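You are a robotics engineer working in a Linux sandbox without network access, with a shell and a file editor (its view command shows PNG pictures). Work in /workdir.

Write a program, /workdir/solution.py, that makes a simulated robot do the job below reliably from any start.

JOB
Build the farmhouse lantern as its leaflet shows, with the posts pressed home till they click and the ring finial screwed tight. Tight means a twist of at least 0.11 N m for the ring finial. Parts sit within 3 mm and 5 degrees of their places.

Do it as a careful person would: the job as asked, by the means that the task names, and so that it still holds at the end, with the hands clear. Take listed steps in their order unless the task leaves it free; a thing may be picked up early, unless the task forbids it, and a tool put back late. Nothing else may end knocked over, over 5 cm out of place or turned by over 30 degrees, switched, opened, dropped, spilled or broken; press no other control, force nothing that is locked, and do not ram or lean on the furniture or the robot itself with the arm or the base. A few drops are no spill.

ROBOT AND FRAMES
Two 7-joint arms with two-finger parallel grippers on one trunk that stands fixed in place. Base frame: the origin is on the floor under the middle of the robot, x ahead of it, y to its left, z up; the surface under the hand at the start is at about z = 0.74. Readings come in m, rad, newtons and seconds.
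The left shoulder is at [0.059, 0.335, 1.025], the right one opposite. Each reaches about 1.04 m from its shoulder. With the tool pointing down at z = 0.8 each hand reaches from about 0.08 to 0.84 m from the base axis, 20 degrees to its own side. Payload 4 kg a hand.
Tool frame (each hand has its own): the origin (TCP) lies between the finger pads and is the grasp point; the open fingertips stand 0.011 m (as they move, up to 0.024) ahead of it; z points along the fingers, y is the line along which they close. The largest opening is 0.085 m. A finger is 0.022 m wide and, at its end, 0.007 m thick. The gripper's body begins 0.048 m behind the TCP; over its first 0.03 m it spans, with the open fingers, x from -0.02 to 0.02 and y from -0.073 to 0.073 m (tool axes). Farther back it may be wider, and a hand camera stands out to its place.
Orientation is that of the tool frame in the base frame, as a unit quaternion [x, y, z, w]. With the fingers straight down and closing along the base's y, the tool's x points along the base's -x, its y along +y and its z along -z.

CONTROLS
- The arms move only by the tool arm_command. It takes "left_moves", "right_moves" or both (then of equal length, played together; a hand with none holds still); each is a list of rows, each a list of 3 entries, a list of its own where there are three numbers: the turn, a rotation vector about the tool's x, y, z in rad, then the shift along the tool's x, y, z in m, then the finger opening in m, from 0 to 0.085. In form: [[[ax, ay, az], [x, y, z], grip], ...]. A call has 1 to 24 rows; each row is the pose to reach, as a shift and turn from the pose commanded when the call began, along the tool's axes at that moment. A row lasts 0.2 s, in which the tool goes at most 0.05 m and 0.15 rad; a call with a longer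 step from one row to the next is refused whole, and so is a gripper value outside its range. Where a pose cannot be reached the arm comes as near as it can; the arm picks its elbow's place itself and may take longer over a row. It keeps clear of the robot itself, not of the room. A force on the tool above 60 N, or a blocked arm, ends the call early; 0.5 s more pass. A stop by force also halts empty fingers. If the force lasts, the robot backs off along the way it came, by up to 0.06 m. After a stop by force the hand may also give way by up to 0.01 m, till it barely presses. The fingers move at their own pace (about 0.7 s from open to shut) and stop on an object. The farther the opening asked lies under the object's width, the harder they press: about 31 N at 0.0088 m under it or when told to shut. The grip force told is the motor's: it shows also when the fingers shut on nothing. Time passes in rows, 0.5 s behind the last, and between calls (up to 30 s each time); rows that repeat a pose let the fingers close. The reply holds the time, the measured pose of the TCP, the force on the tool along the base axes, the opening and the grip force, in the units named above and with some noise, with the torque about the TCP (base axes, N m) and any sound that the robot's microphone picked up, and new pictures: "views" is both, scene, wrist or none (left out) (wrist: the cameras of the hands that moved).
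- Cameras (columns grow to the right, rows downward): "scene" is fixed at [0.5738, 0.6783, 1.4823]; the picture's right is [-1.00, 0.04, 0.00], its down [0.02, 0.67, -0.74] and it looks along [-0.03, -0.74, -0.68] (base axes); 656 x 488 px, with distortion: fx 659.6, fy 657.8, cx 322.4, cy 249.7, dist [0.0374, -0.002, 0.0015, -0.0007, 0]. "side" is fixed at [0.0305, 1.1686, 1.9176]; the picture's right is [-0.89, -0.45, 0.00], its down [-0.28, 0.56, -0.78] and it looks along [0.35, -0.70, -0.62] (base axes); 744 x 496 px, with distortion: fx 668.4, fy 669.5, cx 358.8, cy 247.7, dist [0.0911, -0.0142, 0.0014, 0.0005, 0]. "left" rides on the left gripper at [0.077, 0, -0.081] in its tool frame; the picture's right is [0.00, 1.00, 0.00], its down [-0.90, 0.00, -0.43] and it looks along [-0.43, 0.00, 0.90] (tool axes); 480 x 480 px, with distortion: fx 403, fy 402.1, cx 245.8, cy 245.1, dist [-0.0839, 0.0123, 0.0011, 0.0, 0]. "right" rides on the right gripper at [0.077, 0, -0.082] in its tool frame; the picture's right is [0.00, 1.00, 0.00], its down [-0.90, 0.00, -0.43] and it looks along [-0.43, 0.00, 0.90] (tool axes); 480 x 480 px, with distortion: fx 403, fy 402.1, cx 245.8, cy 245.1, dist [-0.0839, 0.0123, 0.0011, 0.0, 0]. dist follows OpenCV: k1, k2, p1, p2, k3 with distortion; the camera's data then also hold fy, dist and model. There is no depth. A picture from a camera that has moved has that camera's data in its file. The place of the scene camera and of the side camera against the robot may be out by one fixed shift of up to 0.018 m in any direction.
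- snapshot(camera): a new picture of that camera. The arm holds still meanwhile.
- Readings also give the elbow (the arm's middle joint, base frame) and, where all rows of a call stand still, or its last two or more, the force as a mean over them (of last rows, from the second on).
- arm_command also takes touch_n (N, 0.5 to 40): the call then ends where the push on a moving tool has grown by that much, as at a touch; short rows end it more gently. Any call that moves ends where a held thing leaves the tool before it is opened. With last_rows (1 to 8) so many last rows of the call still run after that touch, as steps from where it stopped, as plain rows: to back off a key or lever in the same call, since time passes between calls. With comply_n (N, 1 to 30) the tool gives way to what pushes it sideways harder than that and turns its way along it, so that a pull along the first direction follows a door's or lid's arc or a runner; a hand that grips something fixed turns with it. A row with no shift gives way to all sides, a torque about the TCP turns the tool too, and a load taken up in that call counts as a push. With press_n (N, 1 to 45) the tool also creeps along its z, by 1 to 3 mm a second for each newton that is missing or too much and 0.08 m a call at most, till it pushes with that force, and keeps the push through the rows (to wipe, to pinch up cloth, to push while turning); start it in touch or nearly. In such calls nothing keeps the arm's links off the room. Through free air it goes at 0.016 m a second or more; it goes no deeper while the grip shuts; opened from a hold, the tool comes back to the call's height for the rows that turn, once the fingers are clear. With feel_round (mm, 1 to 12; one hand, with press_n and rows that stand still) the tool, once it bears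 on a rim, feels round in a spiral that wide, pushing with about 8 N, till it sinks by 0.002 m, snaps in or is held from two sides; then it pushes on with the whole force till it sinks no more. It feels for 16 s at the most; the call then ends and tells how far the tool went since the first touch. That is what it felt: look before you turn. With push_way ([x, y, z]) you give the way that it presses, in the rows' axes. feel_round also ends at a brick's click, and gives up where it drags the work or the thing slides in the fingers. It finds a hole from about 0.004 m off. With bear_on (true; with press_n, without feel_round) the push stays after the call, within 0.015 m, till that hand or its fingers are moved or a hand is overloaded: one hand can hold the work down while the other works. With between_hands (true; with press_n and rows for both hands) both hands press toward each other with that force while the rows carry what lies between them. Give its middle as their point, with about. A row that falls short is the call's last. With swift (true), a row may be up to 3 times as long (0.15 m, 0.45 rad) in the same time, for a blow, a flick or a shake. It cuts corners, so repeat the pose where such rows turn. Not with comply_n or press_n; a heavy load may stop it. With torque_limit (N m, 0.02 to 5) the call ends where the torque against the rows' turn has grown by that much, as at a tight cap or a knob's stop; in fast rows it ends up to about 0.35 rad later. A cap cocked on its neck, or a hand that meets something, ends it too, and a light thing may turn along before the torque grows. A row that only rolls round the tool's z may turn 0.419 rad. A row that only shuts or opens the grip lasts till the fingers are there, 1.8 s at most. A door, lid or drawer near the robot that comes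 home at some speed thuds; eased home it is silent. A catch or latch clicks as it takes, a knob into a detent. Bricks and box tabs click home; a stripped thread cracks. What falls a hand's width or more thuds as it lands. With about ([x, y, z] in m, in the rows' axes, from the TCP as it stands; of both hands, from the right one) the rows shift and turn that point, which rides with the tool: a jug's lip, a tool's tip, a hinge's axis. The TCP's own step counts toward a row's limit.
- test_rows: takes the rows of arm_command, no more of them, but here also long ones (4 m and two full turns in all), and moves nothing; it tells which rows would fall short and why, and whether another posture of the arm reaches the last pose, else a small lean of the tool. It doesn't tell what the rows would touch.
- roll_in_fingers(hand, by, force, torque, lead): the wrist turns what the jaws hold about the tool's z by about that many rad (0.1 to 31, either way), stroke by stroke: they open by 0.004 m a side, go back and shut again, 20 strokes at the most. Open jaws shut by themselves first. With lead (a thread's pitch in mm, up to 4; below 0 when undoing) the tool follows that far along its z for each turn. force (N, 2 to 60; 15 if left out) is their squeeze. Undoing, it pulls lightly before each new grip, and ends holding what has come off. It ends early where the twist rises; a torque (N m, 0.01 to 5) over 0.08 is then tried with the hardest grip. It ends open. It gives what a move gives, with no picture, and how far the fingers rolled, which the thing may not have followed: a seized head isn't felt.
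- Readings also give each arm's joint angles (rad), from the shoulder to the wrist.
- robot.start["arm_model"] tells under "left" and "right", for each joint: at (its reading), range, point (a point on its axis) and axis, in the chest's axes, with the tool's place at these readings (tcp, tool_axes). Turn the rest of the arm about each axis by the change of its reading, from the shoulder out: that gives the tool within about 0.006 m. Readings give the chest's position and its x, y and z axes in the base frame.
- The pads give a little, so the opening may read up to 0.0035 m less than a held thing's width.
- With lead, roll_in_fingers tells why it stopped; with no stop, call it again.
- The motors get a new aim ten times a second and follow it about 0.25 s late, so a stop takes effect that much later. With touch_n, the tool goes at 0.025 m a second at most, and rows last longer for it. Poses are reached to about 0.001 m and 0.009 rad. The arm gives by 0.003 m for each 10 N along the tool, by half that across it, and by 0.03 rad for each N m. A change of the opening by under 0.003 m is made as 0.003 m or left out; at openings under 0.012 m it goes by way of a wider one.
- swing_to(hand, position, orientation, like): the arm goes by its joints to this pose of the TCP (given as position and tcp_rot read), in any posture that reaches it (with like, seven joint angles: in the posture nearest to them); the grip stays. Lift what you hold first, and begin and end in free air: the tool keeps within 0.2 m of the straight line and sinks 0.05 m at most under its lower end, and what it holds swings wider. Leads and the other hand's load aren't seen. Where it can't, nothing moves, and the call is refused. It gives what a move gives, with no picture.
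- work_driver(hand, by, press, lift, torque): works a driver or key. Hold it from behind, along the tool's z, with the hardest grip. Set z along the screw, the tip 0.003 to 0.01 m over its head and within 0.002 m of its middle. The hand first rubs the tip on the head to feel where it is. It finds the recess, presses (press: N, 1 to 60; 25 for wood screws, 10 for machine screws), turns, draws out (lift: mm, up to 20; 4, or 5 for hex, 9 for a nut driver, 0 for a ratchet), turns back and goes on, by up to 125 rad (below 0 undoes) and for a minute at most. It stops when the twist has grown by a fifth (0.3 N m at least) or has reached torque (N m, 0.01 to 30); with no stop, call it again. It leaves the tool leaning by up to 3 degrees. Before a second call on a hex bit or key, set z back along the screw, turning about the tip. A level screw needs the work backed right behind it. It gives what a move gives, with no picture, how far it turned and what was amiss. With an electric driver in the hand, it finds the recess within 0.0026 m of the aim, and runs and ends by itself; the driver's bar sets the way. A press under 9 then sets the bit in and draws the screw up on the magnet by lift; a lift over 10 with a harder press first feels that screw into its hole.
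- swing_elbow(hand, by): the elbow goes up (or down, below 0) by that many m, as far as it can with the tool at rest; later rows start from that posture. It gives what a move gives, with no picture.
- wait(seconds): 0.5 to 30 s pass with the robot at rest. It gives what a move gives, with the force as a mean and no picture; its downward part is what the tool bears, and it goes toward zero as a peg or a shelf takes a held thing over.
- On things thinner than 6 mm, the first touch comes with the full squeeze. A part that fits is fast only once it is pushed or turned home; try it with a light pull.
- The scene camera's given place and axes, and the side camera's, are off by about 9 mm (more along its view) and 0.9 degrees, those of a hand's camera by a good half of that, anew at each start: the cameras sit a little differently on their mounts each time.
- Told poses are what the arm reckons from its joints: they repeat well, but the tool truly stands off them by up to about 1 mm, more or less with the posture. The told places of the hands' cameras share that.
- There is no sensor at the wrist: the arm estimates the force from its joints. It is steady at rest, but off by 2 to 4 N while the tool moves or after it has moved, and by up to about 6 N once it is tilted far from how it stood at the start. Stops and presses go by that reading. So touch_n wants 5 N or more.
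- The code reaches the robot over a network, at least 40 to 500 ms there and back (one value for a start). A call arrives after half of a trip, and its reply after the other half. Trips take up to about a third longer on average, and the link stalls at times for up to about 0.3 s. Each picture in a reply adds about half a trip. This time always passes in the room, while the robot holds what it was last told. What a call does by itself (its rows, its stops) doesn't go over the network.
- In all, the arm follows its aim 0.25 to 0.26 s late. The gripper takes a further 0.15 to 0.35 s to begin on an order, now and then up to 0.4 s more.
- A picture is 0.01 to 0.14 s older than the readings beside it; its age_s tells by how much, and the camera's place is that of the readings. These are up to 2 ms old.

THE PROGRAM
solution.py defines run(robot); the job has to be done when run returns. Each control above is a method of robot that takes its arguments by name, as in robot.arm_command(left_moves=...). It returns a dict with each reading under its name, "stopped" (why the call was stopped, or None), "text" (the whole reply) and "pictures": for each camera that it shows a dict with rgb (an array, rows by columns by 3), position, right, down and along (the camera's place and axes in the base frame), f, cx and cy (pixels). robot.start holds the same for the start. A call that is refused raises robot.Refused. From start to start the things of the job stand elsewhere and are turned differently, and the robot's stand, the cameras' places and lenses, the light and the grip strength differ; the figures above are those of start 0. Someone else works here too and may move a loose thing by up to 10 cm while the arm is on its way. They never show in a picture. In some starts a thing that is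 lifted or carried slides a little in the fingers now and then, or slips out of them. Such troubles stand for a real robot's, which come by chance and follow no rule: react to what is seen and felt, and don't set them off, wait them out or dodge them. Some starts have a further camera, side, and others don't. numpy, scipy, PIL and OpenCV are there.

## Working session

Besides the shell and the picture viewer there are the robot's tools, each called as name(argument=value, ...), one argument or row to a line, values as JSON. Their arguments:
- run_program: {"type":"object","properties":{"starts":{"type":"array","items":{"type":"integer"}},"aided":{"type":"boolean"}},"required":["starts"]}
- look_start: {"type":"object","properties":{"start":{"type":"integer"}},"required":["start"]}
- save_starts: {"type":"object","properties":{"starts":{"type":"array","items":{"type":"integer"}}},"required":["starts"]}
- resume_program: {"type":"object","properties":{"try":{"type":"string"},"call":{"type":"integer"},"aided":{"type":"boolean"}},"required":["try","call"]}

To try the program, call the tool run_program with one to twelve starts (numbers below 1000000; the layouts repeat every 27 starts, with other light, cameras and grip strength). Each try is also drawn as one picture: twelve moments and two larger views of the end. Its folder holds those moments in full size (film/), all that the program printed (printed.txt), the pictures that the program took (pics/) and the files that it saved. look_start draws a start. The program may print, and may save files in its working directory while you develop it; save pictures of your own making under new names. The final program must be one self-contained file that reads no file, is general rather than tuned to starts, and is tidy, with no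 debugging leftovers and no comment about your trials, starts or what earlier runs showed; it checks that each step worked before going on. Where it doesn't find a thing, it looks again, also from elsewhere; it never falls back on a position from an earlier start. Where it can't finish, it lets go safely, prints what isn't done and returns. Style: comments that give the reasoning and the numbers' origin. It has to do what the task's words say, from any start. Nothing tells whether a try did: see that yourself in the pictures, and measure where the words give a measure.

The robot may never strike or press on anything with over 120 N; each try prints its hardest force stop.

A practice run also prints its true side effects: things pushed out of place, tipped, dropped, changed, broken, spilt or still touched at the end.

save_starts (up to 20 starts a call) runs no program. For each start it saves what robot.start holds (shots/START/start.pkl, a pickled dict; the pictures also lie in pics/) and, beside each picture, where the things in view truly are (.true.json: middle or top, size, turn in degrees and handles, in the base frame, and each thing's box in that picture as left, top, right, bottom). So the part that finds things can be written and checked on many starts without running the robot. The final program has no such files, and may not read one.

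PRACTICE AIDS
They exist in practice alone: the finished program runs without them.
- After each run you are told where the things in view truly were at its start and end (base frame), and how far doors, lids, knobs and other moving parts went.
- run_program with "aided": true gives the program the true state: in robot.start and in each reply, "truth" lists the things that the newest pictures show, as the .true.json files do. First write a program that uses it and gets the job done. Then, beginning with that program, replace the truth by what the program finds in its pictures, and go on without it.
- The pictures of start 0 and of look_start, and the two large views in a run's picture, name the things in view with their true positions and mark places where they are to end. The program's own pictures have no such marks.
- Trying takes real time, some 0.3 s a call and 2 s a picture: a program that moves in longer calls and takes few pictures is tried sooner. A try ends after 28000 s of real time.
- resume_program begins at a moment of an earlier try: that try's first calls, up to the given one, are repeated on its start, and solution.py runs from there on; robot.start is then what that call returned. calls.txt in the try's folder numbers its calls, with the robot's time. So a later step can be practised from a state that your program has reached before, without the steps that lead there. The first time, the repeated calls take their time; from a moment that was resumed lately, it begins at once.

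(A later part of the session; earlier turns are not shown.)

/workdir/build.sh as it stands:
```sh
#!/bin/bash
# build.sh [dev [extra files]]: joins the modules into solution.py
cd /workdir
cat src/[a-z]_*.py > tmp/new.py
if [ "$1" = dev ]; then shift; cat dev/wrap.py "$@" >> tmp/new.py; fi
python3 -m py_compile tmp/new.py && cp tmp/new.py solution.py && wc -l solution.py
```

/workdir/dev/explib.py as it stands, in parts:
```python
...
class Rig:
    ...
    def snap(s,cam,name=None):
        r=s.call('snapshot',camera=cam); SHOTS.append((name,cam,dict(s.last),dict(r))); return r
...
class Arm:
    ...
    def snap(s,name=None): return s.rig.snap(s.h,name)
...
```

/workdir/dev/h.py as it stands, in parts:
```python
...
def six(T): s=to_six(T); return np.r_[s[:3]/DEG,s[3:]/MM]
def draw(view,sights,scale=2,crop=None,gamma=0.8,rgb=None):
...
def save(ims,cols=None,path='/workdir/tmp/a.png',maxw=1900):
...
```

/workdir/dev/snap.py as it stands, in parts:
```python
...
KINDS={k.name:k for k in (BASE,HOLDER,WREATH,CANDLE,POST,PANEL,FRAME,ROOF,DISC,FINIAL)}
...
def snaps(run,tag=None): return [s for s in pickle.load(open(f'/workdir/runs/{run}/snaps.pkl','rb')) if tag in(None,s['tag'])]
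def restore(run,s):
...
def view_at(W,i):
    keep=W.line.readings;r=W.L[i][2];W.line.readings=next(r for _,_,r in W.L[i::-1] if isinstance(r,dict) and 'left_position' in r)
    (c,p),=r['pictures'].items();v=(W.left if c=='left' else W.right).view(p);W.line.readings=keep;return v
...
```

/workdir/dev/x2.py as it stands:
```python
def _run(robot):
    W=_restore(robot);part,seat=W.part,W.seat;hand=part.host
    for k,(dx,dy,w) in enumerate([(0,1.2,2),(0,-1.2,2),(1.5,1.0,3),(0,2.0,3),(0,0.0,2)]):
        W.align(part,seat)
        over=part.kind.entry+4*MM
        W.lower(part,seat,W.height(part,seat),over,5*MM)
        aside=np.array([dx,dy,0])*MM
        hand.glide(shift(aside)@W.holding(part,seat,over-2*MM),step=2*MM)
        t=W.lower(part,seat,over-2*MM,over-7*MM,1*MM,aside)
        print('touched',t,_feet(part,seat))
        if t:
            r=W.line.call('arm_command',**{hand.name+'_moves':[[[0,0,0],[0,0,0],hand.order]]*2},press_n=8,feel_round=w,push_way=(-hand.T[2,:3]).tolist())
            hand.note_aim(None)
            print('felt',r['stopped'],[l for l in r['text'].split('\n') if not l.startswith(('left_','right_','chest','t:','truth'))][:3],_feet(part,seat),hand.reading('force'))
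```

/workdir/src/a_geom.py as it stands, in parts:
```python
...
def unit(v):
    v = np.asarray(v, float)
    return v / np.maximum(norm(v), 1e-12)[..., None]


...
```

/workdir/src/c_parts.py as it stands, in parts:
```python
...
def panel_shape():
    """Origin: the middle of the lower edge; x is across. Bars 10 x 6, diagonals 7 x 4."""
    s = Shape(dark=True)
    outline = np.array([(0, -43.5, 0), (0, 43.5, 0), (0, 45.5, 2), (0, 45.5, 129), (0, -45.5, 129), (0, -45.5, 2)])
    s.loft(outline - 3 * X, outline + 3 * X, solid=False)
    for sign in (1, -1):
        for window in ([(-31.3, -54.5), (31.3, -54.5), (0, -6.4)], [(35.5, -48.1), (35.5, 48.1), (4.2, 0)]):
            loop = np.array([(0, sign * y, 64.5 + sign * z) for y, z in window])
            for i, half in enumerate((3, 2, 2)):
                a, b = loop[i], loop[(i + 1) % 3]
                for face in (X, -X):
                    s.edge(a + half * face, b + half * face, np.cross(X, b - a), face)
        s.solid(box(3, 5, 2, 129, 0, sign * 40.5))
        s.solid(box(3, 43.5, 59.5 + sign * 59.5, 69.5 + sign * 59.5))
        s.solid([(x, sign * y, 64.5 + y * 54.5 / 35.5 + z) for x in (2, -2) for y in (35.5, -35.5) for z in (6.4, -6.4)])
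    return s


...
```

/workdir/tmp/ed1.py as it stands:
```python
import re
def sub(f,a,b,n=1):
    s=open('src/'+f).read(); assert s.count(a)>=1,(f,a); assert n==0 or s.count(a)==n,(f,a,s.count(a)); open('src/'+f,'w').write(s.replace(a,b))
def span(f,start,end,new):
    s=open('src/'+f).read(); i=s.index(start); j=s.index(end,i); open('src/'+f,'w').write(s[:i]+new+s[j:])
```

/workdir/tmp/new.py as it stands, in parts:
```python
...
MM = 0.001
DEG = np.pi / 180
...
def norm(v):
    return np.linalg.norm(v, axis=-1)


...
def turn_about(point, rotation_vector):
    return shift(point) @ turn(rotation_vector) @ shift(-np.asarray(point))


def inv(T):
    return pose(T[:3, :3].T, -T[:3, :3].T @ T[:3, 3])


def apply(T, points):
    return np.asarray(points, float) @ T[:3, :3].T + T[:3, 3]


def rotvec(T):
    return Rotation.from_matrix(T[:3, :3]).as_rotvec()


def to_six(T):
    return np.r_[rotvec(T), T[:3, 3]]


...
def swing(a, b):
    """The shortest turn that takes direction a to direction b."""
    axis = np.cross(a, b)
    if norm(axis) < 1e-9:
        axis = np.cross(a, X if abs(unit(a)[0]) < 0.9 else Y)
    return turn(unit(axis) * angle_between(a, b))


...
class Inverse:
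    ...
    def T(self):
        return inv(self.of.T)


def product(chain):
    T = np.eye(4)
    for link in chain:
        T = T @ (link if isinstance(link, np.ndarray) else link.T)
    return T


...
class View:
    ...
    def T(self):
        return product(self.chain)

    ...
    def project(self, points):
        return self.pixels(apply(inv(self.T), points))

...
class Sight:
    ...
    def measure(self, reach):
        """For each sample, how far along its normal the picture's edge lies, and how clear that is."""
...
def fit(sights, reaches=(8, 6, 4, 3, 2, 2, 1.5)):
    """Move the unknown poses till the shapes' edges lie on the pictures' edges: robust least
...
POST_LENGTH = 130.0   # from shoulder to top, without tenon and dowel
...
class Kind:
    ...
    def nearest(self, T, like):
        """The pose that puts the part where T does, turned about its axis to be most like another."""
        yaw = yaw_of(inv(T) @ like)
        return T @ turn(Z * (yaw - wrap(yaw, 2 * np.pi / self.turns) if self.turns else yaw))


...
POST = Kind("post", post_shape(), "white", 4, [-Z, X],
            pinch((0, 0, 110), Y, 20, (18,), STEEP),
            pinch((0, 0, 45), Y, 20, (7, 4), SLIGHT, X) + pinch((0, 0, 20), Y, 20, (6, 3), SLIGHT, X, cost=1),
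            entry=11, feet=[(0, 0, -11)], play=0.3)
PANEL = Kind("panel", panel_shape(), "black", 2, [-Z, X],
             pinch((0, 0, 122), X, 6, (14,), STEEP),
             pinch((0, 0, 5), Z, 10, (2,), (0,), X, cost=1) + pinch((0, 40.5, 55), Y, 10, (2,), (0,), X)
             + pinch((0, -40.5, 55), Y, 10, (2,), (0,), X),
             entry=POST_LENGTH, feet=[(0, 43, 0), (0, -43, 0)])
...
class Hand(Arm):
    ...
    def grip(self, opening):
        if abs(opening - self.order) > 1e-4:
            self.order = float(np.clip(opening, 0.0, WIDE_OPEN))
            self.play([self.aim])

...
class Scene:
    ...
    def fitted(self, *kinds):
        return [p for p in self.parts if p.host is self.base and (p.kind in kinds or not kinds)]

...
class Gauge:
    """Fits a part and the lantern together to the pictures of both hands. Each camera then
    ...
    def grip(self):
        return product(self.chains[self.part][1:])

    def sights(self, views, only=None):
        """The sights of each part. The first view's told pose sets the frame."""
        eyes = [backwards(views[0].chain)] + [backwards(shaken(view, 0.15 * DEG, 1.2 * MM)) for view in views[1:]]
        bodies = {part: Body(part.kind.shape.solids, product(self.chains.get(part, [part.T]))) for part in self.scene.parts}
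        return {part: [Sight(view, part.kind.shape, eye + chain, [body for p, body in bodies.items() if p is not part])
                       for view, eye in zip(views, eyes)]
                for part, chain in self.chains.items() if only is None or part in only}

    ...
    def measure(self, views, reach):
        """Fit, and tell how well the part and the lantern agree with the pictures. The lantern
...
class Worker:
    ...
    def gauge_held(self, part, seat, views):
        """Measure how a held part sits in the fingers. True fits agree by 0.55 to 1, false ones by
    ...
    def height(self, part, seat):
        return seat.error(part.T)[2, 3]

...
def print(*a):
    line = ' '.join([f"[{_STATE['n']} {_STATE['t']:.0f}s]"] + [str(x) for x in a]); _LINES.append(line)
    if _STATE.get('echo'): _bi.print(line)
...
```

```bash
cd /workdir; sed 's/     //' runs/023_start116/log.txt | cut -c1-200; python3 dev/rl.py 023_start116 5 6 2>&1 | cut -c1-300 | head
```

```text
[2 640s] gauge_held panel agree 0.85 lantern 0.87 slid [ 0.2   0.13  0.35  0.03 -0.19  0.58] base [-0.   -0.17 -0.31 -0.35] 3.1s
[2 640s] align feet [  0.42   0.48 133.68] turn [ 0.03  0.   -0.29] vs truth [ 1.4  0.7 -1.3] tilt 0.0/1
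[5 647s] touched False feet [  0.01   1.55 126.92] turn [0.03 0.06 0.17]
[7 647s] gauge_held panel agree 0.87 lantern 0.87 slid [-0.03 -0.18 -0.23  0.27  0.16 -0.44] base [ 0.06  0.04  0.2  -0.1 ] 3.1s
[7 647s] align feet [ -0.24   1.12 127.38] turn [-0.13 -0.03  0.33] vs truth [ 0.9  0.5 -0.7] tilt 0.2/1
[10 654s] touched False feet [ -0.02  -1.26 130.14] turn [ 0.22 -0.02  0.22]
[12 654s] gauge_held panel agree 0.87 lantern 0.88 slid [ 0.12  0.02  0.03 -0.19  0.04  0.03] base [-0.02  0.    0.16  0.16] 3.0s
[12 654s] align feet [ -0.17  -1.19 129.91] turn [0.23 0.12 0.24] vs truth [ 0.6  0.7 -0.9] tilt 0.3/1
[15 662s] touched False feet [  0.95   1.27 127.58] turn [-0.24  0.12  0.24]
[17 662s] gauge_held panel agree 0.87 lantern 0.88 slid [-0.03 -0.02 -0.03  0.03  0.02 -0.16] base [ 0.02 -0.12 -0.16 -0.11] 3.2s
[17 662s] align feet [  1.03   1.32 127.83] turn [-0.27  0.08  0.23] vs truth [ 1.2  0.7 -1.1] tilt 0.3/1
[20 669s] touched False feet [  0.41   2.12 127.8 ] turn [0.2  0.08 0.24]
[22 669s] gauge_held panel agree 0.85 lantern 0.87 slid [ 0.05  0.01  0.05  0.21 -0.07  0.15] base [-0.03  0.35 -0.14  0.13] 3.2s
[22 669s] align feet [  0.31   2.46 127.6 ] turn [0.22 0.14 0.23] vs truth [ 1.3  0.6 -0.5] tilt 0.3/1
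[25 676s] touched False feet [  0.31  -0.36 130.3 ] turn [ 0.22 -0.05 -0.14]
5 arm_c l 5 [-1.3  0.1  4.6] [ 0.  -0.   0.1] {'touch_n': 6} 647.1 [0.6571, -0.0124, 1.0318] [0.993, 0.0, 0.12, 0.005] F [0.0, 0.6, 0.9] M [-0.19, 0.0, -0.07] 0.006 
6 snapshot left
```

```bash
cd /workdir; cat dev/s7.py; sed -n 20,41p dev/h.py
```

```text
exec(open('/workdir/dev/snap.py').read())
run=sys.argv[1];ims=[]
for s in snaps(run,'held'):
    if str(s['n']) not in sys.argv[2:]: continue
    W=restore(run,s);part=W.part;views=[view_at(W,s['n']-1),view_at(W,s['n'])]
    tool=views[0].chain[0];tr=truth_at(W,s['n'])
    g=lambda local,reach:Gauge(W.scene,W.seat,part,(tool,local)).measure(views,reach)
    G=[g(part.local,7)]+[g(c,4) for c in slid_grips(views,part,part.local,5)]
    for x in G: print(s['n'],f'{x.agreement:.2f}',np.round(six(x.grip@inv(part.local)),1),versus(part.kind,tool@x.grip,tr))
    for x in (G[0],max(G[1:],key=lambda x:x.agreement)):
        S=x.sights(views)[part]
        ims+=[cv2.resize(draw(v,S,3,'auto',0.5),None,fx=1,fy=1) for v in views]
save(ims,4)
    if crop and crop!='auto': im=im[crop[1]*scale:crop[3]*scale,crop[0]*scale:crop[2]*scale]
    return im
def save(ims,cols=None,path='/workdir/tmp/a.png',maxw=1900):
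    cols=cols or len(ims); rows=[]
    for k in range(0,len(ims),cols):
        r=ims[k:k+cols];H=max(o.shape[0] for o in r)
        rows.append(np.hstack([np.pad(o,((0,H-o.shape[0]+2),(0,2),(0,0))) for o in r]))
    W=max(r.shape[1] for r in rows)
    M=np.vstack([np.pad(r,((0,0),(0,W-r.shape[1]),(0,0))) for r in rows])
    f=min(1,maxw/M.shape[1],1500/M.shape[0])
    if f<1: M=cv2.resize(M,None,fx=f,fy=f,interpolation=cv2.INTER_AREA)
    Image.fromarray(M).save(path)
class Still:
    Refused=RuntimeError
    def __init__(s,start): s.start=start
TRUE={'base':'lantern base','candle holder':'candle holder','wreath':'boxwood candle ring','candle':'pillar candle','post':'corner post','panel':'cross panel','top frame':'top frame','roof':'lantern roof','disc':'roof disc','ring finial':'ring finial'}
def versus(kind,T,truth):
    c=apply(T,kind.shape.middle);L=[t for t in truth if t['name']==TRUE[kind.name]]
    if not L: return 'no truth'
    t=min(L,key=lambda t:norm(np.array(t['centre'])-c))
    return f"{kind.name:13s} d {np.round((c-t['centre'])*1000,1)} tilt {tilt_of(T)/DEG:.1f}/{t['tilt']} yaw {wrap(yaw_of(T)/DEG-t['yaw'],90) if kind.turns else 0:.1f}"
def _desc(T): return f"lean {angle_between(T[:3,2],-Z)/DEG:.0f} cam {heading(T[:3,0])/DEG:.0f} at {T[:3,3]}"
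```

```bash
cd /workdir; cat > dev/s13.py <<'EOF'
exec(open('/workdir/dev/snap.py').read())
run=sys.argv[1];ims=[]
for s in snaps(run,'held'):
    if str(s['n']) not in sys.argv[2:]: continue
    W=restore(run,s);part=W.part;views=[view_at(W,s['n']-1),view_at(W,s['n'])]
    G=W.gauge_held(part,W.seat,views);S=G.sights(views);allS=sum(S.values(),[]);fit(allS,(2,1.5,1.5))
    feet=apply(product(G.chains[part]),part.kind.feet)
    for v in views:
        p=v.project(feet);lo=np.maximum(p.min(0)-45,0).astype(int);hi=np.minimum(p.max(0)+45,480).astype(int)
        ims.append(draw(v,allS,5,(lo[0],lo[1],hi[0],hi[1]),0.6))
save(ims,2)
EOF
OMP_NUM_THREADS=1 python3 dev/s13.py 022_start116 356
```

```text
(no output)
```

View /workdir/tmp/a.png

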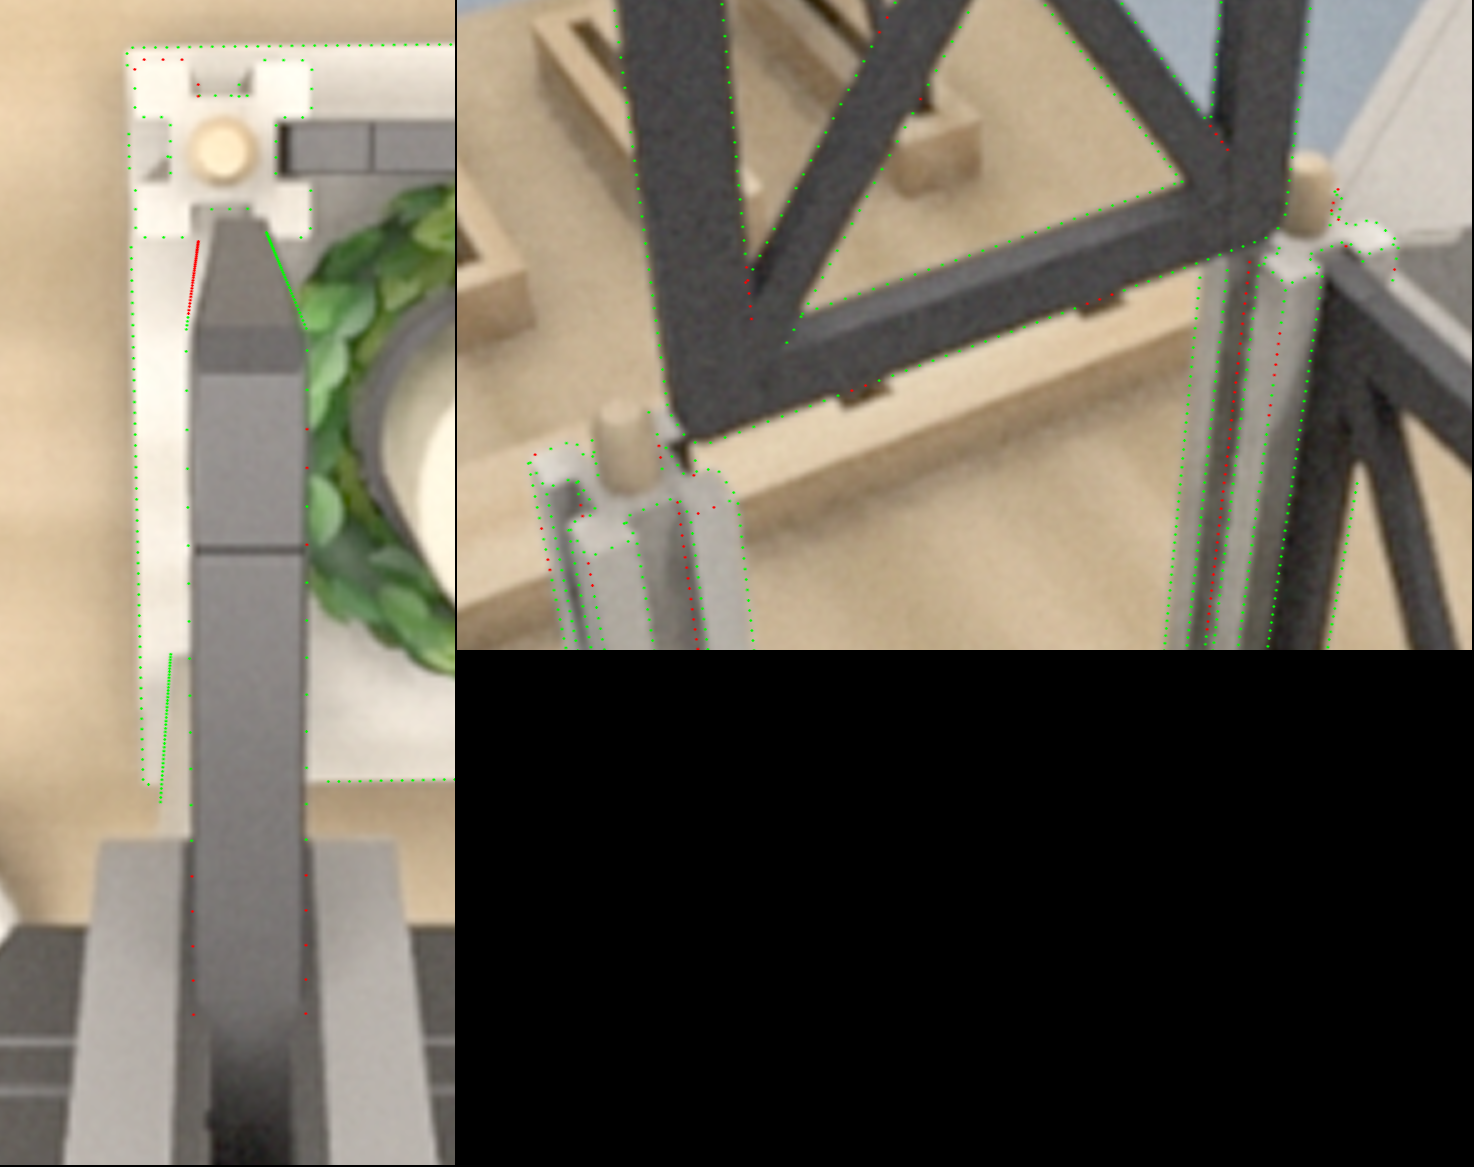

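```bash
cd /workdir; cat > dev/s14.py <<'EOF'
exec(open('/workdir/dev/snap.py').read())
for run in sys.argv[1:]:
  last=None
  for s in snaps(run,'held'):
    if s['parts'][s['part']][0] not in('panel','top frame'): continue
    key=s['part']
    W=restore(run,s);part=W.part
    if W.height(part,W.seat)>part.kind.entry+8*MM or key==last: continue
    last=key
    views=[view_at(W,s['n']-1),view_at(W,s['n'])]
    G=W.gauge_held(part,W.seat,views);B=inv(G.base.T)
    tops=[(apply(B@product(G.chains[p]),POST_LENGTH*MM*Z)[:2]*1000) for p in W.scene.fitted(POST)]
    print(run[-3:],s['n'],part.kind.name,np.round(W.seat.offset[:2,3]*1000),' '.join(str(np.round(t-np.sign(t)*52,1)) for t in tops),'tilt',np.round(rotvec(G.base.T)[:2]/DEG,2),'grip',np.round(rotvec(G.grip@inv(W.part.kind.grasps[0].T@np.eye(4))@np.eye(4))*0,0)[:0],flush=True)
EOF
export OMP_NUM_THREADS=1; python3 dev/s14.py 022_start116 022_start111 022_start109 > tmp/o1 & python3 dev/s14.py 022_start120 022_start124 > tmp/o2; wait; cat tmp/o1 tmp/o2
```

```text
116 295 panel [52.  0.] [-0.3 -0.2] [-0.1  0.1] [ 0.4 -0.4] [0.3 0. ] tilt [ 0.06 -0.03] grip []
116 326 panel [  0. -52.] [-0.1 -0.2] [-0.1  0.2] [ 0.2 -0.1] [0.3 0.1] tilt [-0.04  0.03] grip []
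116 356 panel [ 0. 52.] [-0.  -0.2] [-0.1  0.1] [ 0.3 -0.1] [0.4 0.2] tilt [0. 0.] grip []
116 472 panel [-52.   0.] [0.  0.1] [0.2 0.2] [0.1 0. ] [0.3 0.1] tilt [ 0.03 -0.01] grip []
116 509 top frame [0. 0.] [0.2 0.1] [-0.  -0.1] [0.1 0. ] [ 0.1 -0.3] tilt [0.03 0.  ] grip []
111 281 panel [52.  0.] [0.4 0.7] [-0.2 -0.1] [-0.1  0.5] [ 0.4 -0. ] tilt [-0.07 -0.13] grip []
111 311 panel [  0. -52.] [0.1 0.4] [ 0.  -0.1] [-0.3  0.3] [0.3 0.1] tilt [ 0. -0.] grip []
111 373 panel [ 0. 52.] [0.3 0.3] [ 0.  -0.1] [-0.   0.4] [ 0.2 -0.1] tilt [ 0.05 -0.  ] grip []
111 403 panel [-52.   0.] [0.2 0.2] [-0.2 -0.3] [0.1 0.4] [ 0.1 -0.1] tilt [ 0.02 -0.09] grip []
111 440 top frame [0. 0.] [ 0.  -0.3] [ 0.2 -0.2] [-0.3 -0. ] [ 0.  -0.4] tilt [ 0.03 -0.06] grip []
109 280 panel [52.  0.] [-0.2 -0.1] [0.2 0.8] [-0.4  0.5] [0.6 0.2] tilt [-0.01  0.02] grip []
109 309 panel [  0. -52.] [-0.1  0.1] [-0.1  0.5] [-0.3  0.2] [0.1 0.4] tilt [ 0.07 -0.07] grip []
109 355 panel [ 0. 52.] [-0.1 -0.1] [0.1 0.3] [-0.2  0.3] [-0.1  0. ] tilt [ 0.04 -0.07] grip []
109 389 panel [-52.   0.] [0.1 0.2] [0.  0.1] [0.  0.2] [0.1 0.2] tilt [-0.02 -0.04] grip []
109 420 top frame [0. 0.] [0.1 0. ] [ 0.1 -0.3] [-0.1 -0.1] [-0.1  0. ] tilt [ 0.04 -0.01] grip []
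120 328 panel [52.  0.] [-0.   0.4] [-0.1 -0.1] [0.5 0.4] [ 0.4 -0.2] tilt [0.1 0.1] grip []
120 363 panel [  0. -52.] [-0.2  0.2] [-0.1  0.2] [0.  0.4] [0.2 0.2] tilt [ 0.11 -0.07] grip []
120 396 panel [ 0. 52.] [0.  0.2] [-0.  -0.2] [ 0.2 -0.1] [-0.1 -0.2] tilt [ 0.09 -0.03] grip []
120 426 panel [-52.   0.] [-0.   0.3] [0.  0.2] [0.1 0.2] [0.1 0.1] tilt [-0.03 -0.01] grip []
120 461 top frame [0. 0.] [-0.1  0. ] [0.2 0.1] [ 0.1 -0.3] [-0.1  0. ] tilt [-0.   -0.01] grip []
124 561 panel [52.  0.] [0.7 0.2] [-0.2  0.6] [0.4 0.7] [ 0.  -0.1] tilt [ 0.05 -0.02] grip []
124 597 panel [  0. -52.] [0.5 0.4] [-0.1  0.3] [0.  0.5] [0.1 0.1] tilt [ 0.08 -0.02] grip []
124 626 panel [ 0. 52.] [0.1 0.2] [0.1 0.2] [0.4 0.2] [ 0.1 -0.2] tilt [ 0.06 -0.02] grip []
124 655 panel [-52.   0.] [0.2 0.2] [0.1 0.3] [0.1 0.2] [0.1 0.1] tilt [-0.   -0.03] grip []
124 689 top frame [0. 0.] [0.2 0.3] [0.4 0.1] [0.2 0.1] [ 0.2 -0. ] tilt [0.03 0.03] grip []
```

```bash
cd /workdir; cat > tmp/t.py <<'EOF'
exec(open('/workdir/dev/snap.py').read())
run='022_start116'
for s in snaps(run,'held'):
    if s['n'] not in(356,361): continue
    W=restore(run,s);part=W.part;views=[view_at(W,s['n']-1),view_at(W,s['n'])];v=views[0]
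    G=W.gauge_held(part,W.seat,views)
    P=product(G.chains[part]);S=product(G.seat_chain)
    print('err',six(inv(W.seat.kind.nearest(S,P))@P),'cam in seat',apply(inv(S),v.T[:3,3])*1000)
    for sg in(1,-1):
        print(sg,'foot',v.project(apply(P,np.array([(3,sg*45.5,2),(-3,sg*45.5,2),(3,sg*45.5,129),(-3,sg*45.5,129)])*MM)).round(1).tolist(),'groove',v.project(apply(W.seat.kind.nearest(S,P),np.array([(3.6,sg*46,130),(-3.6,sg*46,130)])*MM)).round(1).tolist())
    feet=apply(P,part.kind.feet);print(np.maximum(v.project(feet).min(0)-45,0).astype(int))
    print('grip',six(G.grip@min((g.T@sp for g in PANEL.grasps for sp in [np.eye(4)]),key=lambda T:norm(to_six(G.grip@T)))),'mount',six(inv(v.hand.told_mount)@v.hand.mount))
EOF
OMP_NUM_THREADS=1 python3 tmp/t.py
```

```text
err [  0.027  -0.187  -0.401   0.138   0.396 133.821] cam in seat [  1.663 -56.553 362.466]
1 foot [[248.9, 179.3], [238.1, 179.4], [259.0, 203.8], [234.8, 203.9]] groove [[248.9, 178.6], [236.3, 178.8]]
-1 foot [[249.3, 331.4], [239.4, 331.5], [257.9, 503.2], [238.2, 503.5]] groove [[250.3, 328.8], [238.7, 329.0]]
[198 138]
grip [ 0.602  0.228  0.031  0.329 -0.161  0.786] mount [-0.313  0.143  0.187 -1.275 -4.086 -0.696]
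err [ -0.123  -0.019   0.158   0.484  -0.168 130.016] cam in seat [  1.495 -56.054 358.465]
1 foot [[248.2, 180.1], [237.5, 180.1], [259.1, 203.3], [234.8, 203.5]] groove [[248.6, 178.7], [235.8, 178.8]]
-1 foot [[248.8, 332.3], [238.9, 332.4], [258.1, 504.1], [238.4, 504.4]] groove [[248.7, 331.4], [236.9, 331.5]]
[197 139]
grip [ 0.768 -0.002  0.042  0.521 -0.105  0.542] mount [-0.313  0.143  0.187 -1.275 -4.086 -0.696]
```

```bash
cd /workdir; cat > dev/s15.py <<'EOF'
exec(open('/workdir/dev/snap.py').read())
# tilt of held parts in the fingers, toward the observer
kind=KINDS[sys.argv[1]]
for run in sys.argv[2:]:
  last=None;out=[]
  for s in snaps(run,'held'):
    if s['parts'][s['part']][0]!=kind.name: continue
    key=s['part']
    W=restore(run,s);part=W.part
    if W.height(part,W.seat)>part.kind.entry+8*MM or key==last: continue
    last=key
    views=[view_at(W,s['n']-1),view_at(W,s['n'])];tool=views[0].chain[0]
    G=W.gauge_held(part,W.seat,views)
    for _ in range(2): G=Gauge(W.scene,W.seat,part,(tool,G.grip)).measure(views,2.5)
    g=G.grip;foot=apply(g,kind.feet.mean(0));top=apply(g,0.122*Z)
    obs=apply(inv(tool),views[1].T[:3,3])-foot
    out.append(f"[{s['n']} foot {foot[1]*1000:.1f} top {top[1]*1000:.1f} obs {np.round(obs*100).astype(int)} {views[0].hand.name[0]} {G.agreement:.2f}]")
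  print(run[-3:],' '.join(out),flush=True)
EOF
export OMP_NUM_THREADS=1; python3 dev/s15.py panel 022_start116 022_start111 022_start109 > tmp/o1 & python3 dev/s15.py panel 022_start120 022_start124 022_start133 > tmp/o2; wait; cat tmp/o1 tmp/o2; for s in 109 111 116 120 124 133; do awk '/sink feet/{n++} /done:/{if(n)printf "%s ", n; n=0} END{print ""}' runs/022_start$s/log.txt; done
```

```text
116 [295 foot 1.2 top 0.2 obs [ 20 -16  -9] r 0.75] [326 foot -1.1 top -0.3 obs [ 13  17 -28] l 0.80] [356 foot -1.5 top -0.3 obs [ -6  18 -19] l 0.85] [472 foot -1.8 top -0.5 obs [ 23  11 -10] l 0.77]
111 [281 foot -0.2 top -0.2 obs [-11 -27 -20] l 0.88] [311 foot -0.6 top -0.6 obs [ -7  24 -25] l 0.84] [373 foot -0.6 top -0.2 obs [ -8  18 -19] l 0.77] [403 foot -0.6 top -0.3 obs [  0  21 -17] l 0.72]
109 [280 foot -0.1 top -0.2 obs [-21 -16  -5] l 0.88] [309 foot -1.7 top 0.1 obs [  3  21 -17] l 0.79] [355 foot -1.5 top 0.5 obs [ -6  18 -19] l 0.85] [389 foot -0.8 top -0.0 obs [ 22  10 -13] l 0.76]
120 [328 foot -0.3 top -0.1 obs [-21 -16  -5] l 0.92] [363 foot -1.6 top 0.0 obs [  3  21 -17] l 0.76] [396 foot -1.1 top 0.0 obs [ -6  18 -19] l 0.83] [426 foot -0.7 top -0.0 obs [ 21  10 -13] l 0.78]
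124 [561 foot -0.6 top -0.6 obs [-21 -16  -5] l 0.84] [597 foot -1.0 top 0.4 obs [ -6  18 -19] l 0.80] [626 foot -0.4 top 0.4 obs [-14  13 -19] l 0.87] [655 foot -0.4 top 0.2 obs [ 20  10 -15] l 0.80]
133 [281 foot 0.7 top -0.1 obs [ 11 -19 -15] r 0.87] [316 foot -0.1 top 0.3 obs [ -6  22 -14] l 0.86] [344 foot -0.2 top 0.0 obs [ -6  18 -19] l 0.87] [373 foot -0.3 top -0.2 obs [ 21  10 -12] l 0.81]
1 1 2 1 1 1 1 1 4 2 1 1 1 1 1 
1 1 1 1 1 2 1 1 7 1 1 1 1 1 1 
2 1 1 1 1 2 1 1 1 13 2 1 1 1 1 
1 1 1 1 1 1 1 2 1 1 1 1 1 1 
4 1 6 1 1 1 1 2 1 1 1 1 1 1 1 
1 1 1 1 1 1 1 1 1 1 1 1 1 1 1 
```

```bash
cd /workdir; cat > dev/s16.py <<'EOF'
exec(open('/workdir/dev/snap.py').read())
SLIP=[0.02*DEG,4*DEG,1*DEG],[3*MM,0.6*MM,4*MM]
R={}
for run in sys.argv[1:]:
  last=None
  for s in snaps(run,'held'):
    if s['parts'][s['part']][0]!='panel': continue
    key=s['part']
    W=restore(run,s);part=W.part
    if W.height(part,W.seat)>part.kind.entry+8*MM or key==last: continue
    last=key
    views=[view_at(W,s['n']-1),view_at(W,s['n'])];tool=views[0].chain[0]
    g=part.local;top=apply(g,0.122*Z);g=turn_about(top,rotvec(swing(g[:3,0],Y*np.sign(g[1,0]))))@g
    G=Gauge(W.scene,W.seat,part,(tool,g));S=G.sights(views);fit(sum(S.values(),[]),np.geomspace(5,1.5,7))
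    o=S[part][1];o.measure(2.5);mm=o.offset/norm(o.gain)*1000
    for smp,d,c in zip(o.samples,mm,o.clear):
        if c<0.5: continue
        y,z=abs(smp[1])*1000,smp[2]*1000;t=np.abs(smp[3:6])
        k=('bottom' if z<1 else 'wbottom' if z<12 else 'wtop' if z<120 else 'top') if t[1]>0.95 else ('side' if y>44 else 'wside')+('_lo' if z<64 else '_hi') if t[2]>0.95 else 'diag' if t[0]<0.5 else None
        if k: R.setdefault(k,{}).setdefault((run,s['n']),[]).append(d)
for k in sorted(R):
    m=[np.median(v) for v in R[k].values() if len(v)>8];print(k,len(m),'median %.2f'%np.median(m),np.round(np.percentile(m,[15,85]),2))
EOF
export OMP_NUM_THREADS=1; python3 dev/s16.py 022_start116 022_start111 022_start109 > tmp/o1 & python3 dev/s16.py 022_start120 022_start124 022_start133 > tmp/o2; wait; paste tmp/o1 tmp/o2
```

```text
bottom 12 median -0.07 [-0.19  0.04]	bottom 12 median -0.00 [-0.12  0.14]
diag 12 median -0.01 [-0.06  0.05]	diag 12 median -0.00 [-0.06  0.1 ]
side_hi 12 median -0.06 [-0.11 -0.02]	side_hi 12 median -0.13 [-0.18 -0.06]
side_lo 12 median -0.07 [-0.13 -0.04]	side_lo 12 median -0.13 [-0.2  -0.04]
top 12 median 0.07 [-0.02  0.22]	top 12 median 0.05 [0.01 0.28]
wbottom 12 median 0.21 [-0.03  0.75]	wbottom 12 median 0.12 [-0.02  0.53]
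wside_hi 12 median 0.52 [0.13 0.77]	wside_hi 12 median 0.35 [0.09 0.63]
wside_lo 12 median 0.54 [0.14 0.73]	wside_lo 12 median 0.30 [0.05 0.62]
wtop 7 median 0.65 [0.49 0.68]	wtop 6 median 0.50 [0.38 0.71]
```

```bash
cd /workdir; python3 - <<'EOF'
s=open('dev/s16.py').read()
s=s.replace("        if k: R.","        if k:\n            tw=unit(inv(product(o.chain))[:3,3]-smp[:3]);k+=' sil' if (smp[6:9]@tw>0)!=(smp[9:12]@tw>0) else ' crease';k+=' front' if smp[0]*tw[0]>0 else ' rear'\n            R.")
open('dev/s16.py','w').write(s)
EOF
export OMP_NUM_THREADS=1; python3 dev/s16.py 022_start116 022_start111 022_start109 > tmp/o1 2>/dev/null & python3 dev/s16.py 022_start120 022_start124 022_start133 > tmp/o2 2>/dev/null; wait; paste tmp/o1 tmp/o2; sed -n '/^class Shape/,/^class Body/p' src/a_geom.py | head -50
```

```text
bottom sil front 12 median -0.07 [-0.19  0.04]	bottom sil front 12 median -0.00 [-0.12  0.14]
diag sil front 12 median -0.02 [-0.08  0.04]	diag sil front 12 median -0.00 [-0.16  0.08]
diag sil rear 12 median 0.02 [-0.11  0.14]	diag sil rear 12 median 0.01 [-0.03  0.17]
side_hi sil front 12 median -0.07 [-0.1  -0.01]	side_hi sil front 12 median -0.16 [-0.22 -0.  ]
side_hi sil rear 8 median -0.05 [-0.15 -0.03]	side_hi sil rear 11 median -0.11 [-0.18 -0.06]
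side_lo sil front 12 median -0.07 [-0.14 -0.05]	side_lo sil front 12 median -0.14 [-0.25 -0.07]
side_lo sil rear 8 median -0.08 [-0.12 -0.  ]	side_lo sil rear 11 median -0.09 [-0.15 -0.01]
top sil rear 12 median 0.07 [-0.02  0.22]	top sil front 1 median 0.04 [0.04 0.04]
wbottom sil rear 12 median 0.21 [-0.03  0.75]	top sil rear 11 median 0.06 [0.01 0.28]
wside_hi sil front 8 median 0.45 [0.04 0.65]	wbottom sil rear 12 median 0.12 [-0.02  0.53]
wside_hi sil rear 12 median 0.36 [0.01 0.77]	wside_hi sil front 11 median 0.54 [0.13 0.7 ]
wside_lo sil front 8 median 0.44 [-0.03  0.58]	wside_hi sil rear 12 median 0.20 [-0.07  0.5 ]
wside_lo sil rear 12 median 0.46 [0.06 0.73]	wside_lo sil front 11 median 0.45 [0.06 0.66]
wtop sil front 7 median 0.65 [0.49 0.68]	wside_lo sil rear 12 median 0.24 [-0.04  0.57]
	wtop sil front 5 median 0.46 [0.35 0.71]
	wtop sil rear 1 median 0.55 [0.55 0.55]
class Shape:
    """Built from measures in mm. Every edge sample knows the normals of its two faces, which
    tell from any side whether it is an outline, a crease or hidden. Of what is added while
    dark is set only the outline counts, since black faces barely differ. A leafy shape is
    matched to the green in a picture, smoothed over the size of its leaves."""

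    SPACING = 2.0

    def __init__(self, dark=False, leaves=0.0):
        self.dark, self.leaves = dark, leaves * MM
        self.solids = []
        self.samples = np.zeros((0, 14))  # place, direction, two normals, sharp, dark

    @cached_property
    def corners(self):
        return np.vstack([solid.corners for solid in self.solids])

    @cached_property
    def middle(self):
        return (self.corners.min(0) + self.corners.max(0)) / 2

    def edge(self, a, b, face, other_face, sharp=True):
        a, b = np.asarray(a, float), np.asarray(b, float)
        count = max(1, round(norm(b - a) / self.SPACING))
        points = a + (np.arange(count)[:, None] + 0.5) / count * (b - a)
        rest = np.r_[unit(b - a), unit(face), unit(other_face), sharp and not self.dark, self.dark]
        self.samples = np.vstack([self.samples, np.c_[points * MM, np.tile(rest, (count, 1))]])

    def solid(self, *corners):
        self.solids.append(Solid(*corners))

    def loft(self, low, high, draw="low high sides", hole=False, solid=True, below=None, above=None):
        """The wall between two loops that run anticlockwise. below and above are the loops that
        the surface goes on to, where it doesn't end in a flat cap."""
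        def walls(a, b):
            return unit(np.cross(np.roll(a + b, -1, 0) - a - b, b - a)) * (-1 if hole else 1)

        axis = unit(np.cross(low - low.mean(0), np.roll(low, -1, 0) - low.mean(0)).sum(0))
        wall = walls(low, high)
        under = np.tile(-axis, (len(low), 1)) if below is None else walls(below, low)
        over = np.tile(axis, (len(low), 1)) if above is None else walls(high, above)
        for i in range(len(low)):
            j = (i + 1) % len(low)
            if "low" in draw:
                self.edge(low[i], low[j], wall[i], under[i])
            if "high" in draw:
                self.edge(high[i], high[j], wall[i], over[i])
            if "sides" in draw:
                self.edge(low[j], high[j], wall[i], wall[j], sharp=wall[i] @ wall[j] < 0.85)
        if solid and not hole:
```

```bash
cd /workdir; cat > tmp/e.py <<'EOF'
exec(open('tmp/ed1.py').read())
sub('c_parts.py',"([(-31.3, -54.5), (31.3, -54.5), (0, -6.4)], [(35.5, -48.1), (35.5, 48.1), (4.2, 0)])","([(-31, -54), (31, -54), (0, -6.4)], [(35, -47.3), (35, 47.3), (4.2, 0)])")
sub('c_parts.py',"Bars 10 x 6","Bars 10.5 x 6")
EOF
python3 tmp/e.py; export OMP_NUM_THREADS=1; (python3 dev/s15.py panel 022_start116 022_start111 022_start109 | sed 's/obs \[ *[-0-9]* *\([-0-9]*\) *[-0-9]*\]/o\1/g'; python3 dev/s16.py 022_start116 022_start111 022_start109) > tmp/o1 2>/dev/null & (python3 dev/s15.py panel 022_start120 022_start124 022_start133| sed 's/obs \[ *[-0-9]* *\([-0-9]*\) *[-0-9]*\]/o\1/g') > tmp/o2; wait; cat tmp/o2 tmp/o1
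```

```text
120 [328 foot -0.3 top -0.1 o-15 l 0.93] [363 foot -1.4 top -0.1 o21 l 0.85] [396 foot 0.3 top 0.3 o18 l 0.90] [426 foot -0.3 top 0.0 o10 l 0.80]
124 [561 foot 0.0 top 0.0 o-16 l 0.88] [597 foot -0.4 top 0.4 o18 l 0.81] [626 foot -0.2 top 0.4 o13 l 0.88] [655 foot -0.1 top 0.5 o10 l 0.82]
133 [281 foot 0.2 top -0.1 o-19 r 0.93] [316 foot -0.2 top 0.3 o22 l 0.88] [344 foot -0.2 top 0.0 o18 l 0.93] [373 foot -0.3 top -0.2 o10 l 0.83]
116 [295 foot 0.0 top 0.2 o-16 r 0.80] [326 foot -1.1 top -0.3 o17 l 0.84] [356 foot -0.8 top -0.2 o18 l 0.89] [472 foot -1.1 top -0.5 o10 l 0.81]
111 [281 foot -0.2 top -0.2 o-27 l 0.91] [311 foot -0.6 top -0.5 o24 l 0.85] [373 foot -0.6 top -0.3 o18 l 0.85] [403 foot -0.6 top -0.3 o21 l 0.79]
109 [280 foot 0.1 top 0.1 o-16 l 0.93] [309 foot -1.0 top 0.1 o21 l 0.87] [355 foot -0.7 top 0.4 o18 l 0.88] [389 foot -0.5 top 0.0 o10 l 0.78]
bottom sil front 12 median -0.14 [-0.23 -0.01]
diag sil front 12 median 0.00 [-0.09  0.02]
diag sil rear 12 median 0.01 [-0.08  0.1 ]
side_hi sil front 12 median -0.08 [-0.27 -0.01]
side_hi sil rear 8 median -0.10 [-0.21 -0.04]
side_lo sil front 12 median -0.11 [-0.29 -0.07]
side_lo sil rear 8 median -0.11 [-0.22 -0.03]
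top sil rear 12 median 0.06 [0.   0.19]
wbottom sil rear 12 median -0.05 [-0.31  0.38]
wside_hi sil front 8 median 0.04 [-0.12  0.09]
wside_hi sil rear 12 median 0.04 [-0.21  0.28]
wside_lo sil front 8 median 0.05 [-0.23  0.11]
wside_lo sil rear 12 median 0.09 [-0.15  0.26]
wtop sil front 7 median 0.10 [-0.03  0.13]
```

```bash
cd /workdir; sed -i 's/\[(0,1.2,2),(0,-1.2,2),(1.5,1.0,3),(0,2.0,3),(0,0.0,2)\]/[(0,-1.0,2),(0,-2,3),(1.5,-1.0,3),(0,3.0,3),(0,-0.5,2)]/; s/over-7\*MM/over-10*MM/' dev/x2.py; python3 dev/res.py 022_start116 356 dev/x2.py
```

```text
2767 solution.py
resume at 356 held panel
```

resume_program(
  try="022_start116",
  call=356,
  aided=true,
)

```text
start 116: the program ran to its end; ended at 734 s after 28 calls; force stops 0; side effects: lantern panel1 is still touched; picture: runs/024_start116/film.png
truly, at the start (base frame, m): candle holder middle [0.534, -0.291, 0.762], turned -114.0 degrees; boxwood candle ring middle [0.742, -0.256, 0.757], turned 116.0 degrees; pillar candle middle [0.802, -0.103, 0.788], turned -150.0 degrees; cross panel middle [0.575, 0.255, 0.813], turned -90.0 degrees; cross panel middle [0.64, 0.255, 0.813], turned -90.0 degrees; cross panel middle [0.705, 0.255, 0.813], turned -90.0 degrees; cross panel middle [0.77, 0.255, 0.813], turned -90.0 degrees; top frame middle [0.795, -0.441, 0.759], turned -16.0 degrees; lantern roof middle [0.595, -0.42, 0.79], turned 144.0 degrees; roof disc middle [0.555, 0.053, 0.762], turned -90.0 degrees; corner post middle [0.575, 0.125, 0.83], turned -90.0 degrees; corner post middle [0.64, 0.125, 0.83], turned -90.0 degrees; corner post middle [0.705, 0.125, 0.83], turned -90.0 degrees; corner post middle [0.77, 0.125, 0.83], turned -90.0 degrees; ring finial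 middle [0.59, -0.18, 0.756], turned -18.0 degrees; lantern base middle [0.66, -0.065, 0.761], turned -90.0 degrees
truly, at the end (base frame, m): candle holder middle [0.658, -0.065, 0.774], turned -83.0 degrees; boxwood candle ring middle [0.659, -0.064, 0.781], turned 133.0 degrees; pillar candle middle [0.658, -0.064, 0.804], turned -133.0 degrees; cross panel middle [0.711, -0.064, 0.837], turned -90.0 degrees; cross panel middle [0.658, -0.013, 0.961], turned 0.0 degrees; cross panel middle [0.659, -0.117, 0.837], turned 0.0 degrees; cross panel middle [0.77, 0.255, 0.813], turned -90.0 degrees; top frame middle [0.795, -0.441, 0.759], turned -16.0 degrees; lantern roof middle [0.595, -0.42, 0.79], turned 144.0 degrees; roof disc middle [0.555, 0.053, 0.762], turned -90.0 degrees; corner post middle [0.607, -0.013, 0.838], turned -89.0 degrees; corner post middle [0.607, -0.117, 0.838], turned -89.0 degrees; corner post middle [0.711, -0.012, 0.838], turned -90.0 degrees; corner post middle [0.711, -0.116, 0.838], turned -89.0 degrees; ring finial middle [0.59, -0.18, 0.756], turned -18.0 degrees; lantern base middle [0.659, -0.065, 0.761], turned -90.0 degrees
mishaps 8 | [28 734s] touched False feet [  0.48   0.19 123.98] turn [ 0.32  0.26 -0.  ]
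```

```bash
cd /workdir; sed 's/     //' runs/024_start116/log.txt | grep -v gauge_held | cut -c1-330
```

```text
[2 640s] align feet [ -0.12  -1.07 134.07] turn [-0.23 -0.44 -0.37] vs truth [ 1.1  0.3 -1. ] tilt 0.5/1
[5 648s] arm_command left stopped in row 8 (left hand): the force on the too  F [0.2, 0.9, 1.1]
[5 648s] touched True feet [  0.82  -0.54 129.81] turn [0.35 0.2  0.06]
[6 666s] felt None ["left joints allow a turn about the tool's z of: [4.014, -2.793]", 'the left tool went since the first touch: [-0.0002, 0.0012, -0.0797]'] feet [-1.64  1.28 50.48] turn [-0.46  0.45 -0.03] [0.9 0.5 1.6]
[8 666s] align feet [ 0.5   1.57 49.36] turn [ 0.73  0.55 -0.15] vs truth [ 1.   0.6 -1. ] tilt 0.9/1
[11 674s] arm_command left stopped in row 7 (left hand): the force on the too  F [0.5, 0.7, 1.4]
[11 674s] touched True feet [ -0.11  -2.38 129.63] turn [0.03 0.05 0.25]
[12 692s] felt None ["left joints allow a turn about the tool's z of: [3.84, -2.618]", 'the left tool went since the first touch: [0.0067, -0.003, -0.0047]'] feet [  5.28  -4.88 125.34] turn [-0.54  0.26  0.39] [0.8 2.2 7.9]
[14 692s] align feet [ -3.04  -3.69 130.42] turn [-4.85  0.85  0.23] vs truth [ 1.2  0.4 -0.4] tilt 4.9/5
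[17 700s] arm_command left stopped in row 8 (left hand): the force on the too  F [0.1, 0.1, 1.5]
[17 700s] touched True feet [ -0.09  -1.09 128.25] turn [-0.45 -0.01 -0.21]
[18 717s] felt None ["left joints allow a turn about the tool's z of: [3.84, -2.618]", 'the left tool went since the first touch: [-0.0007, -0.0004, -0.002]'] feet [  1.5   -1.77 126.4 ] turn [ 0.47 -0.09  0.37] [2.7 1.6 9.7]
[20 717s] align feet [ -4.69  -3.38 123.85] turn [-4.16 -0.81  0.19] vs truth [ 2.2  0.7 -0.1] tilt 3.8/4
[23 726s] touched False feet [  0.17   2.54 123.63] turn [ 0.13  0.03 -0.  ]
[25 726s] align feet [ -0.49   1.33 124.16] turn [ 1.12 -0.45 -0.02] vs truth [ 0.1  0.2 -0. ] tilt 1.2/1
[28 734s] touched False feet [  0.48   0.19 123.98] turn [ 0.32  0.26 -0.  ]
```

```bash
cd /workdir; cat > dev/s15.py <<'EOF'
exec(open('/workdir/dev/snap.py').read())
# foot's offset across the pads (should be 0), signed away from the observer
for name in sys.argv[1].split(','):
 kind=KINDS[name];out=[];raw=[];ag=[]
 for run in sys.argv[2:]:
  last=None
  for s in snaps(run,'held'):
    if s['parts'][s['part']][0]!=kind.name: continue
    key=s['part']
    W=restore(run,s);part=W.part
    if W.height(part,W.seat)>part.kind.entry+8*MM or key==last: continue
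    last=key
    views=[view_at(W,s['n']-1),view_at(W,s['n'])];tool=views[0].chain[0]
    G=W.gauge_held(part,W.seat,views)
    g=G.grip;foot=apply(g,kind.feet.mean(0));nominal=min((sp@gr.T for gr in kind.grasps for sp in kind.spins),key=lambda T:norm(to_six(g@T)*[0.05,0.05,0.05,1,1,1]))
    d=(foot-apply(inv(nominal),kind.feet.mean(0)))[1]*1000
    obs=unit((apply(inv(tool),views[1].T[:3,3])-foot)*[1,1,0])
    out.append(f"{-d*np.sign(obs[1]):.1f}({abs(obs[1]):.1f})");ag.append(G.agreement)
 print(name,' '.join(out),'agree',np.round(np.percentile(ag,[0,50]),2),flush=True)
EOF
export OMP_NUM_THREADS=1; R="022_start116 022_start111 022_start109 022_start120 022_start124 022_start133"; python3 dev/s15.py "post" $R > tmp/o1 & python3 dev/s15.py "candle,candle holder,roof,disc,ring finial" $R > tmp/o2; wait; cat tmp/o1 tmp/o2
```

```text
post 0.3(0.5) 1.1(0.9) 0.4(0.9) -0.4(0.9) 0.0(1.0) 0.1(1.0) 0.6(0.9) 0.4(0.9) -0.4(1.0) -0.2(0.9) -0.2(0.9) 0.4(0.9) 0.0(0.4) 0.2(0.3) 0.0(0.9) 0.4(0.7) 0.2(0.9) -0.6(0.8) -0.6(1.0) -0.1(0.8) 0.1(1.0) 0.6(0.9) -0.2(0.9) -0.4(1.0) agree [0.79 0.9 ]
candle 0.0(1.0) 1.1(0.6) -0.2(0.0) -0.3(0.9) 0.2(0.9) -0.0(0.7) agree [0.76 0.81]
candle holder -0.2(0.8) 1.1(1.0) -0.0(0.8) 0.0(0.9) 0.3(0.2) -0.2(0.9) agree [0.48 0.62]
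roof -0.5(0.9) -0.9(0.4) -0.2(0.9) -0.2(0.9) -0.2(0.0) -0.2(0.9) agree [0.74 0.86]
disc 0.2(1.0) 0.3(1.0) -0.3(1.0) -0.0(1.0) -0.5(0.9) -0.2(1.0) agree [0.61 0.64]
ring finial -0.3(0.8) 0.9(0.8) -1.4(0.5) -0.5(1.0) 0.5(0.8) agree [0.67 0.78]
```

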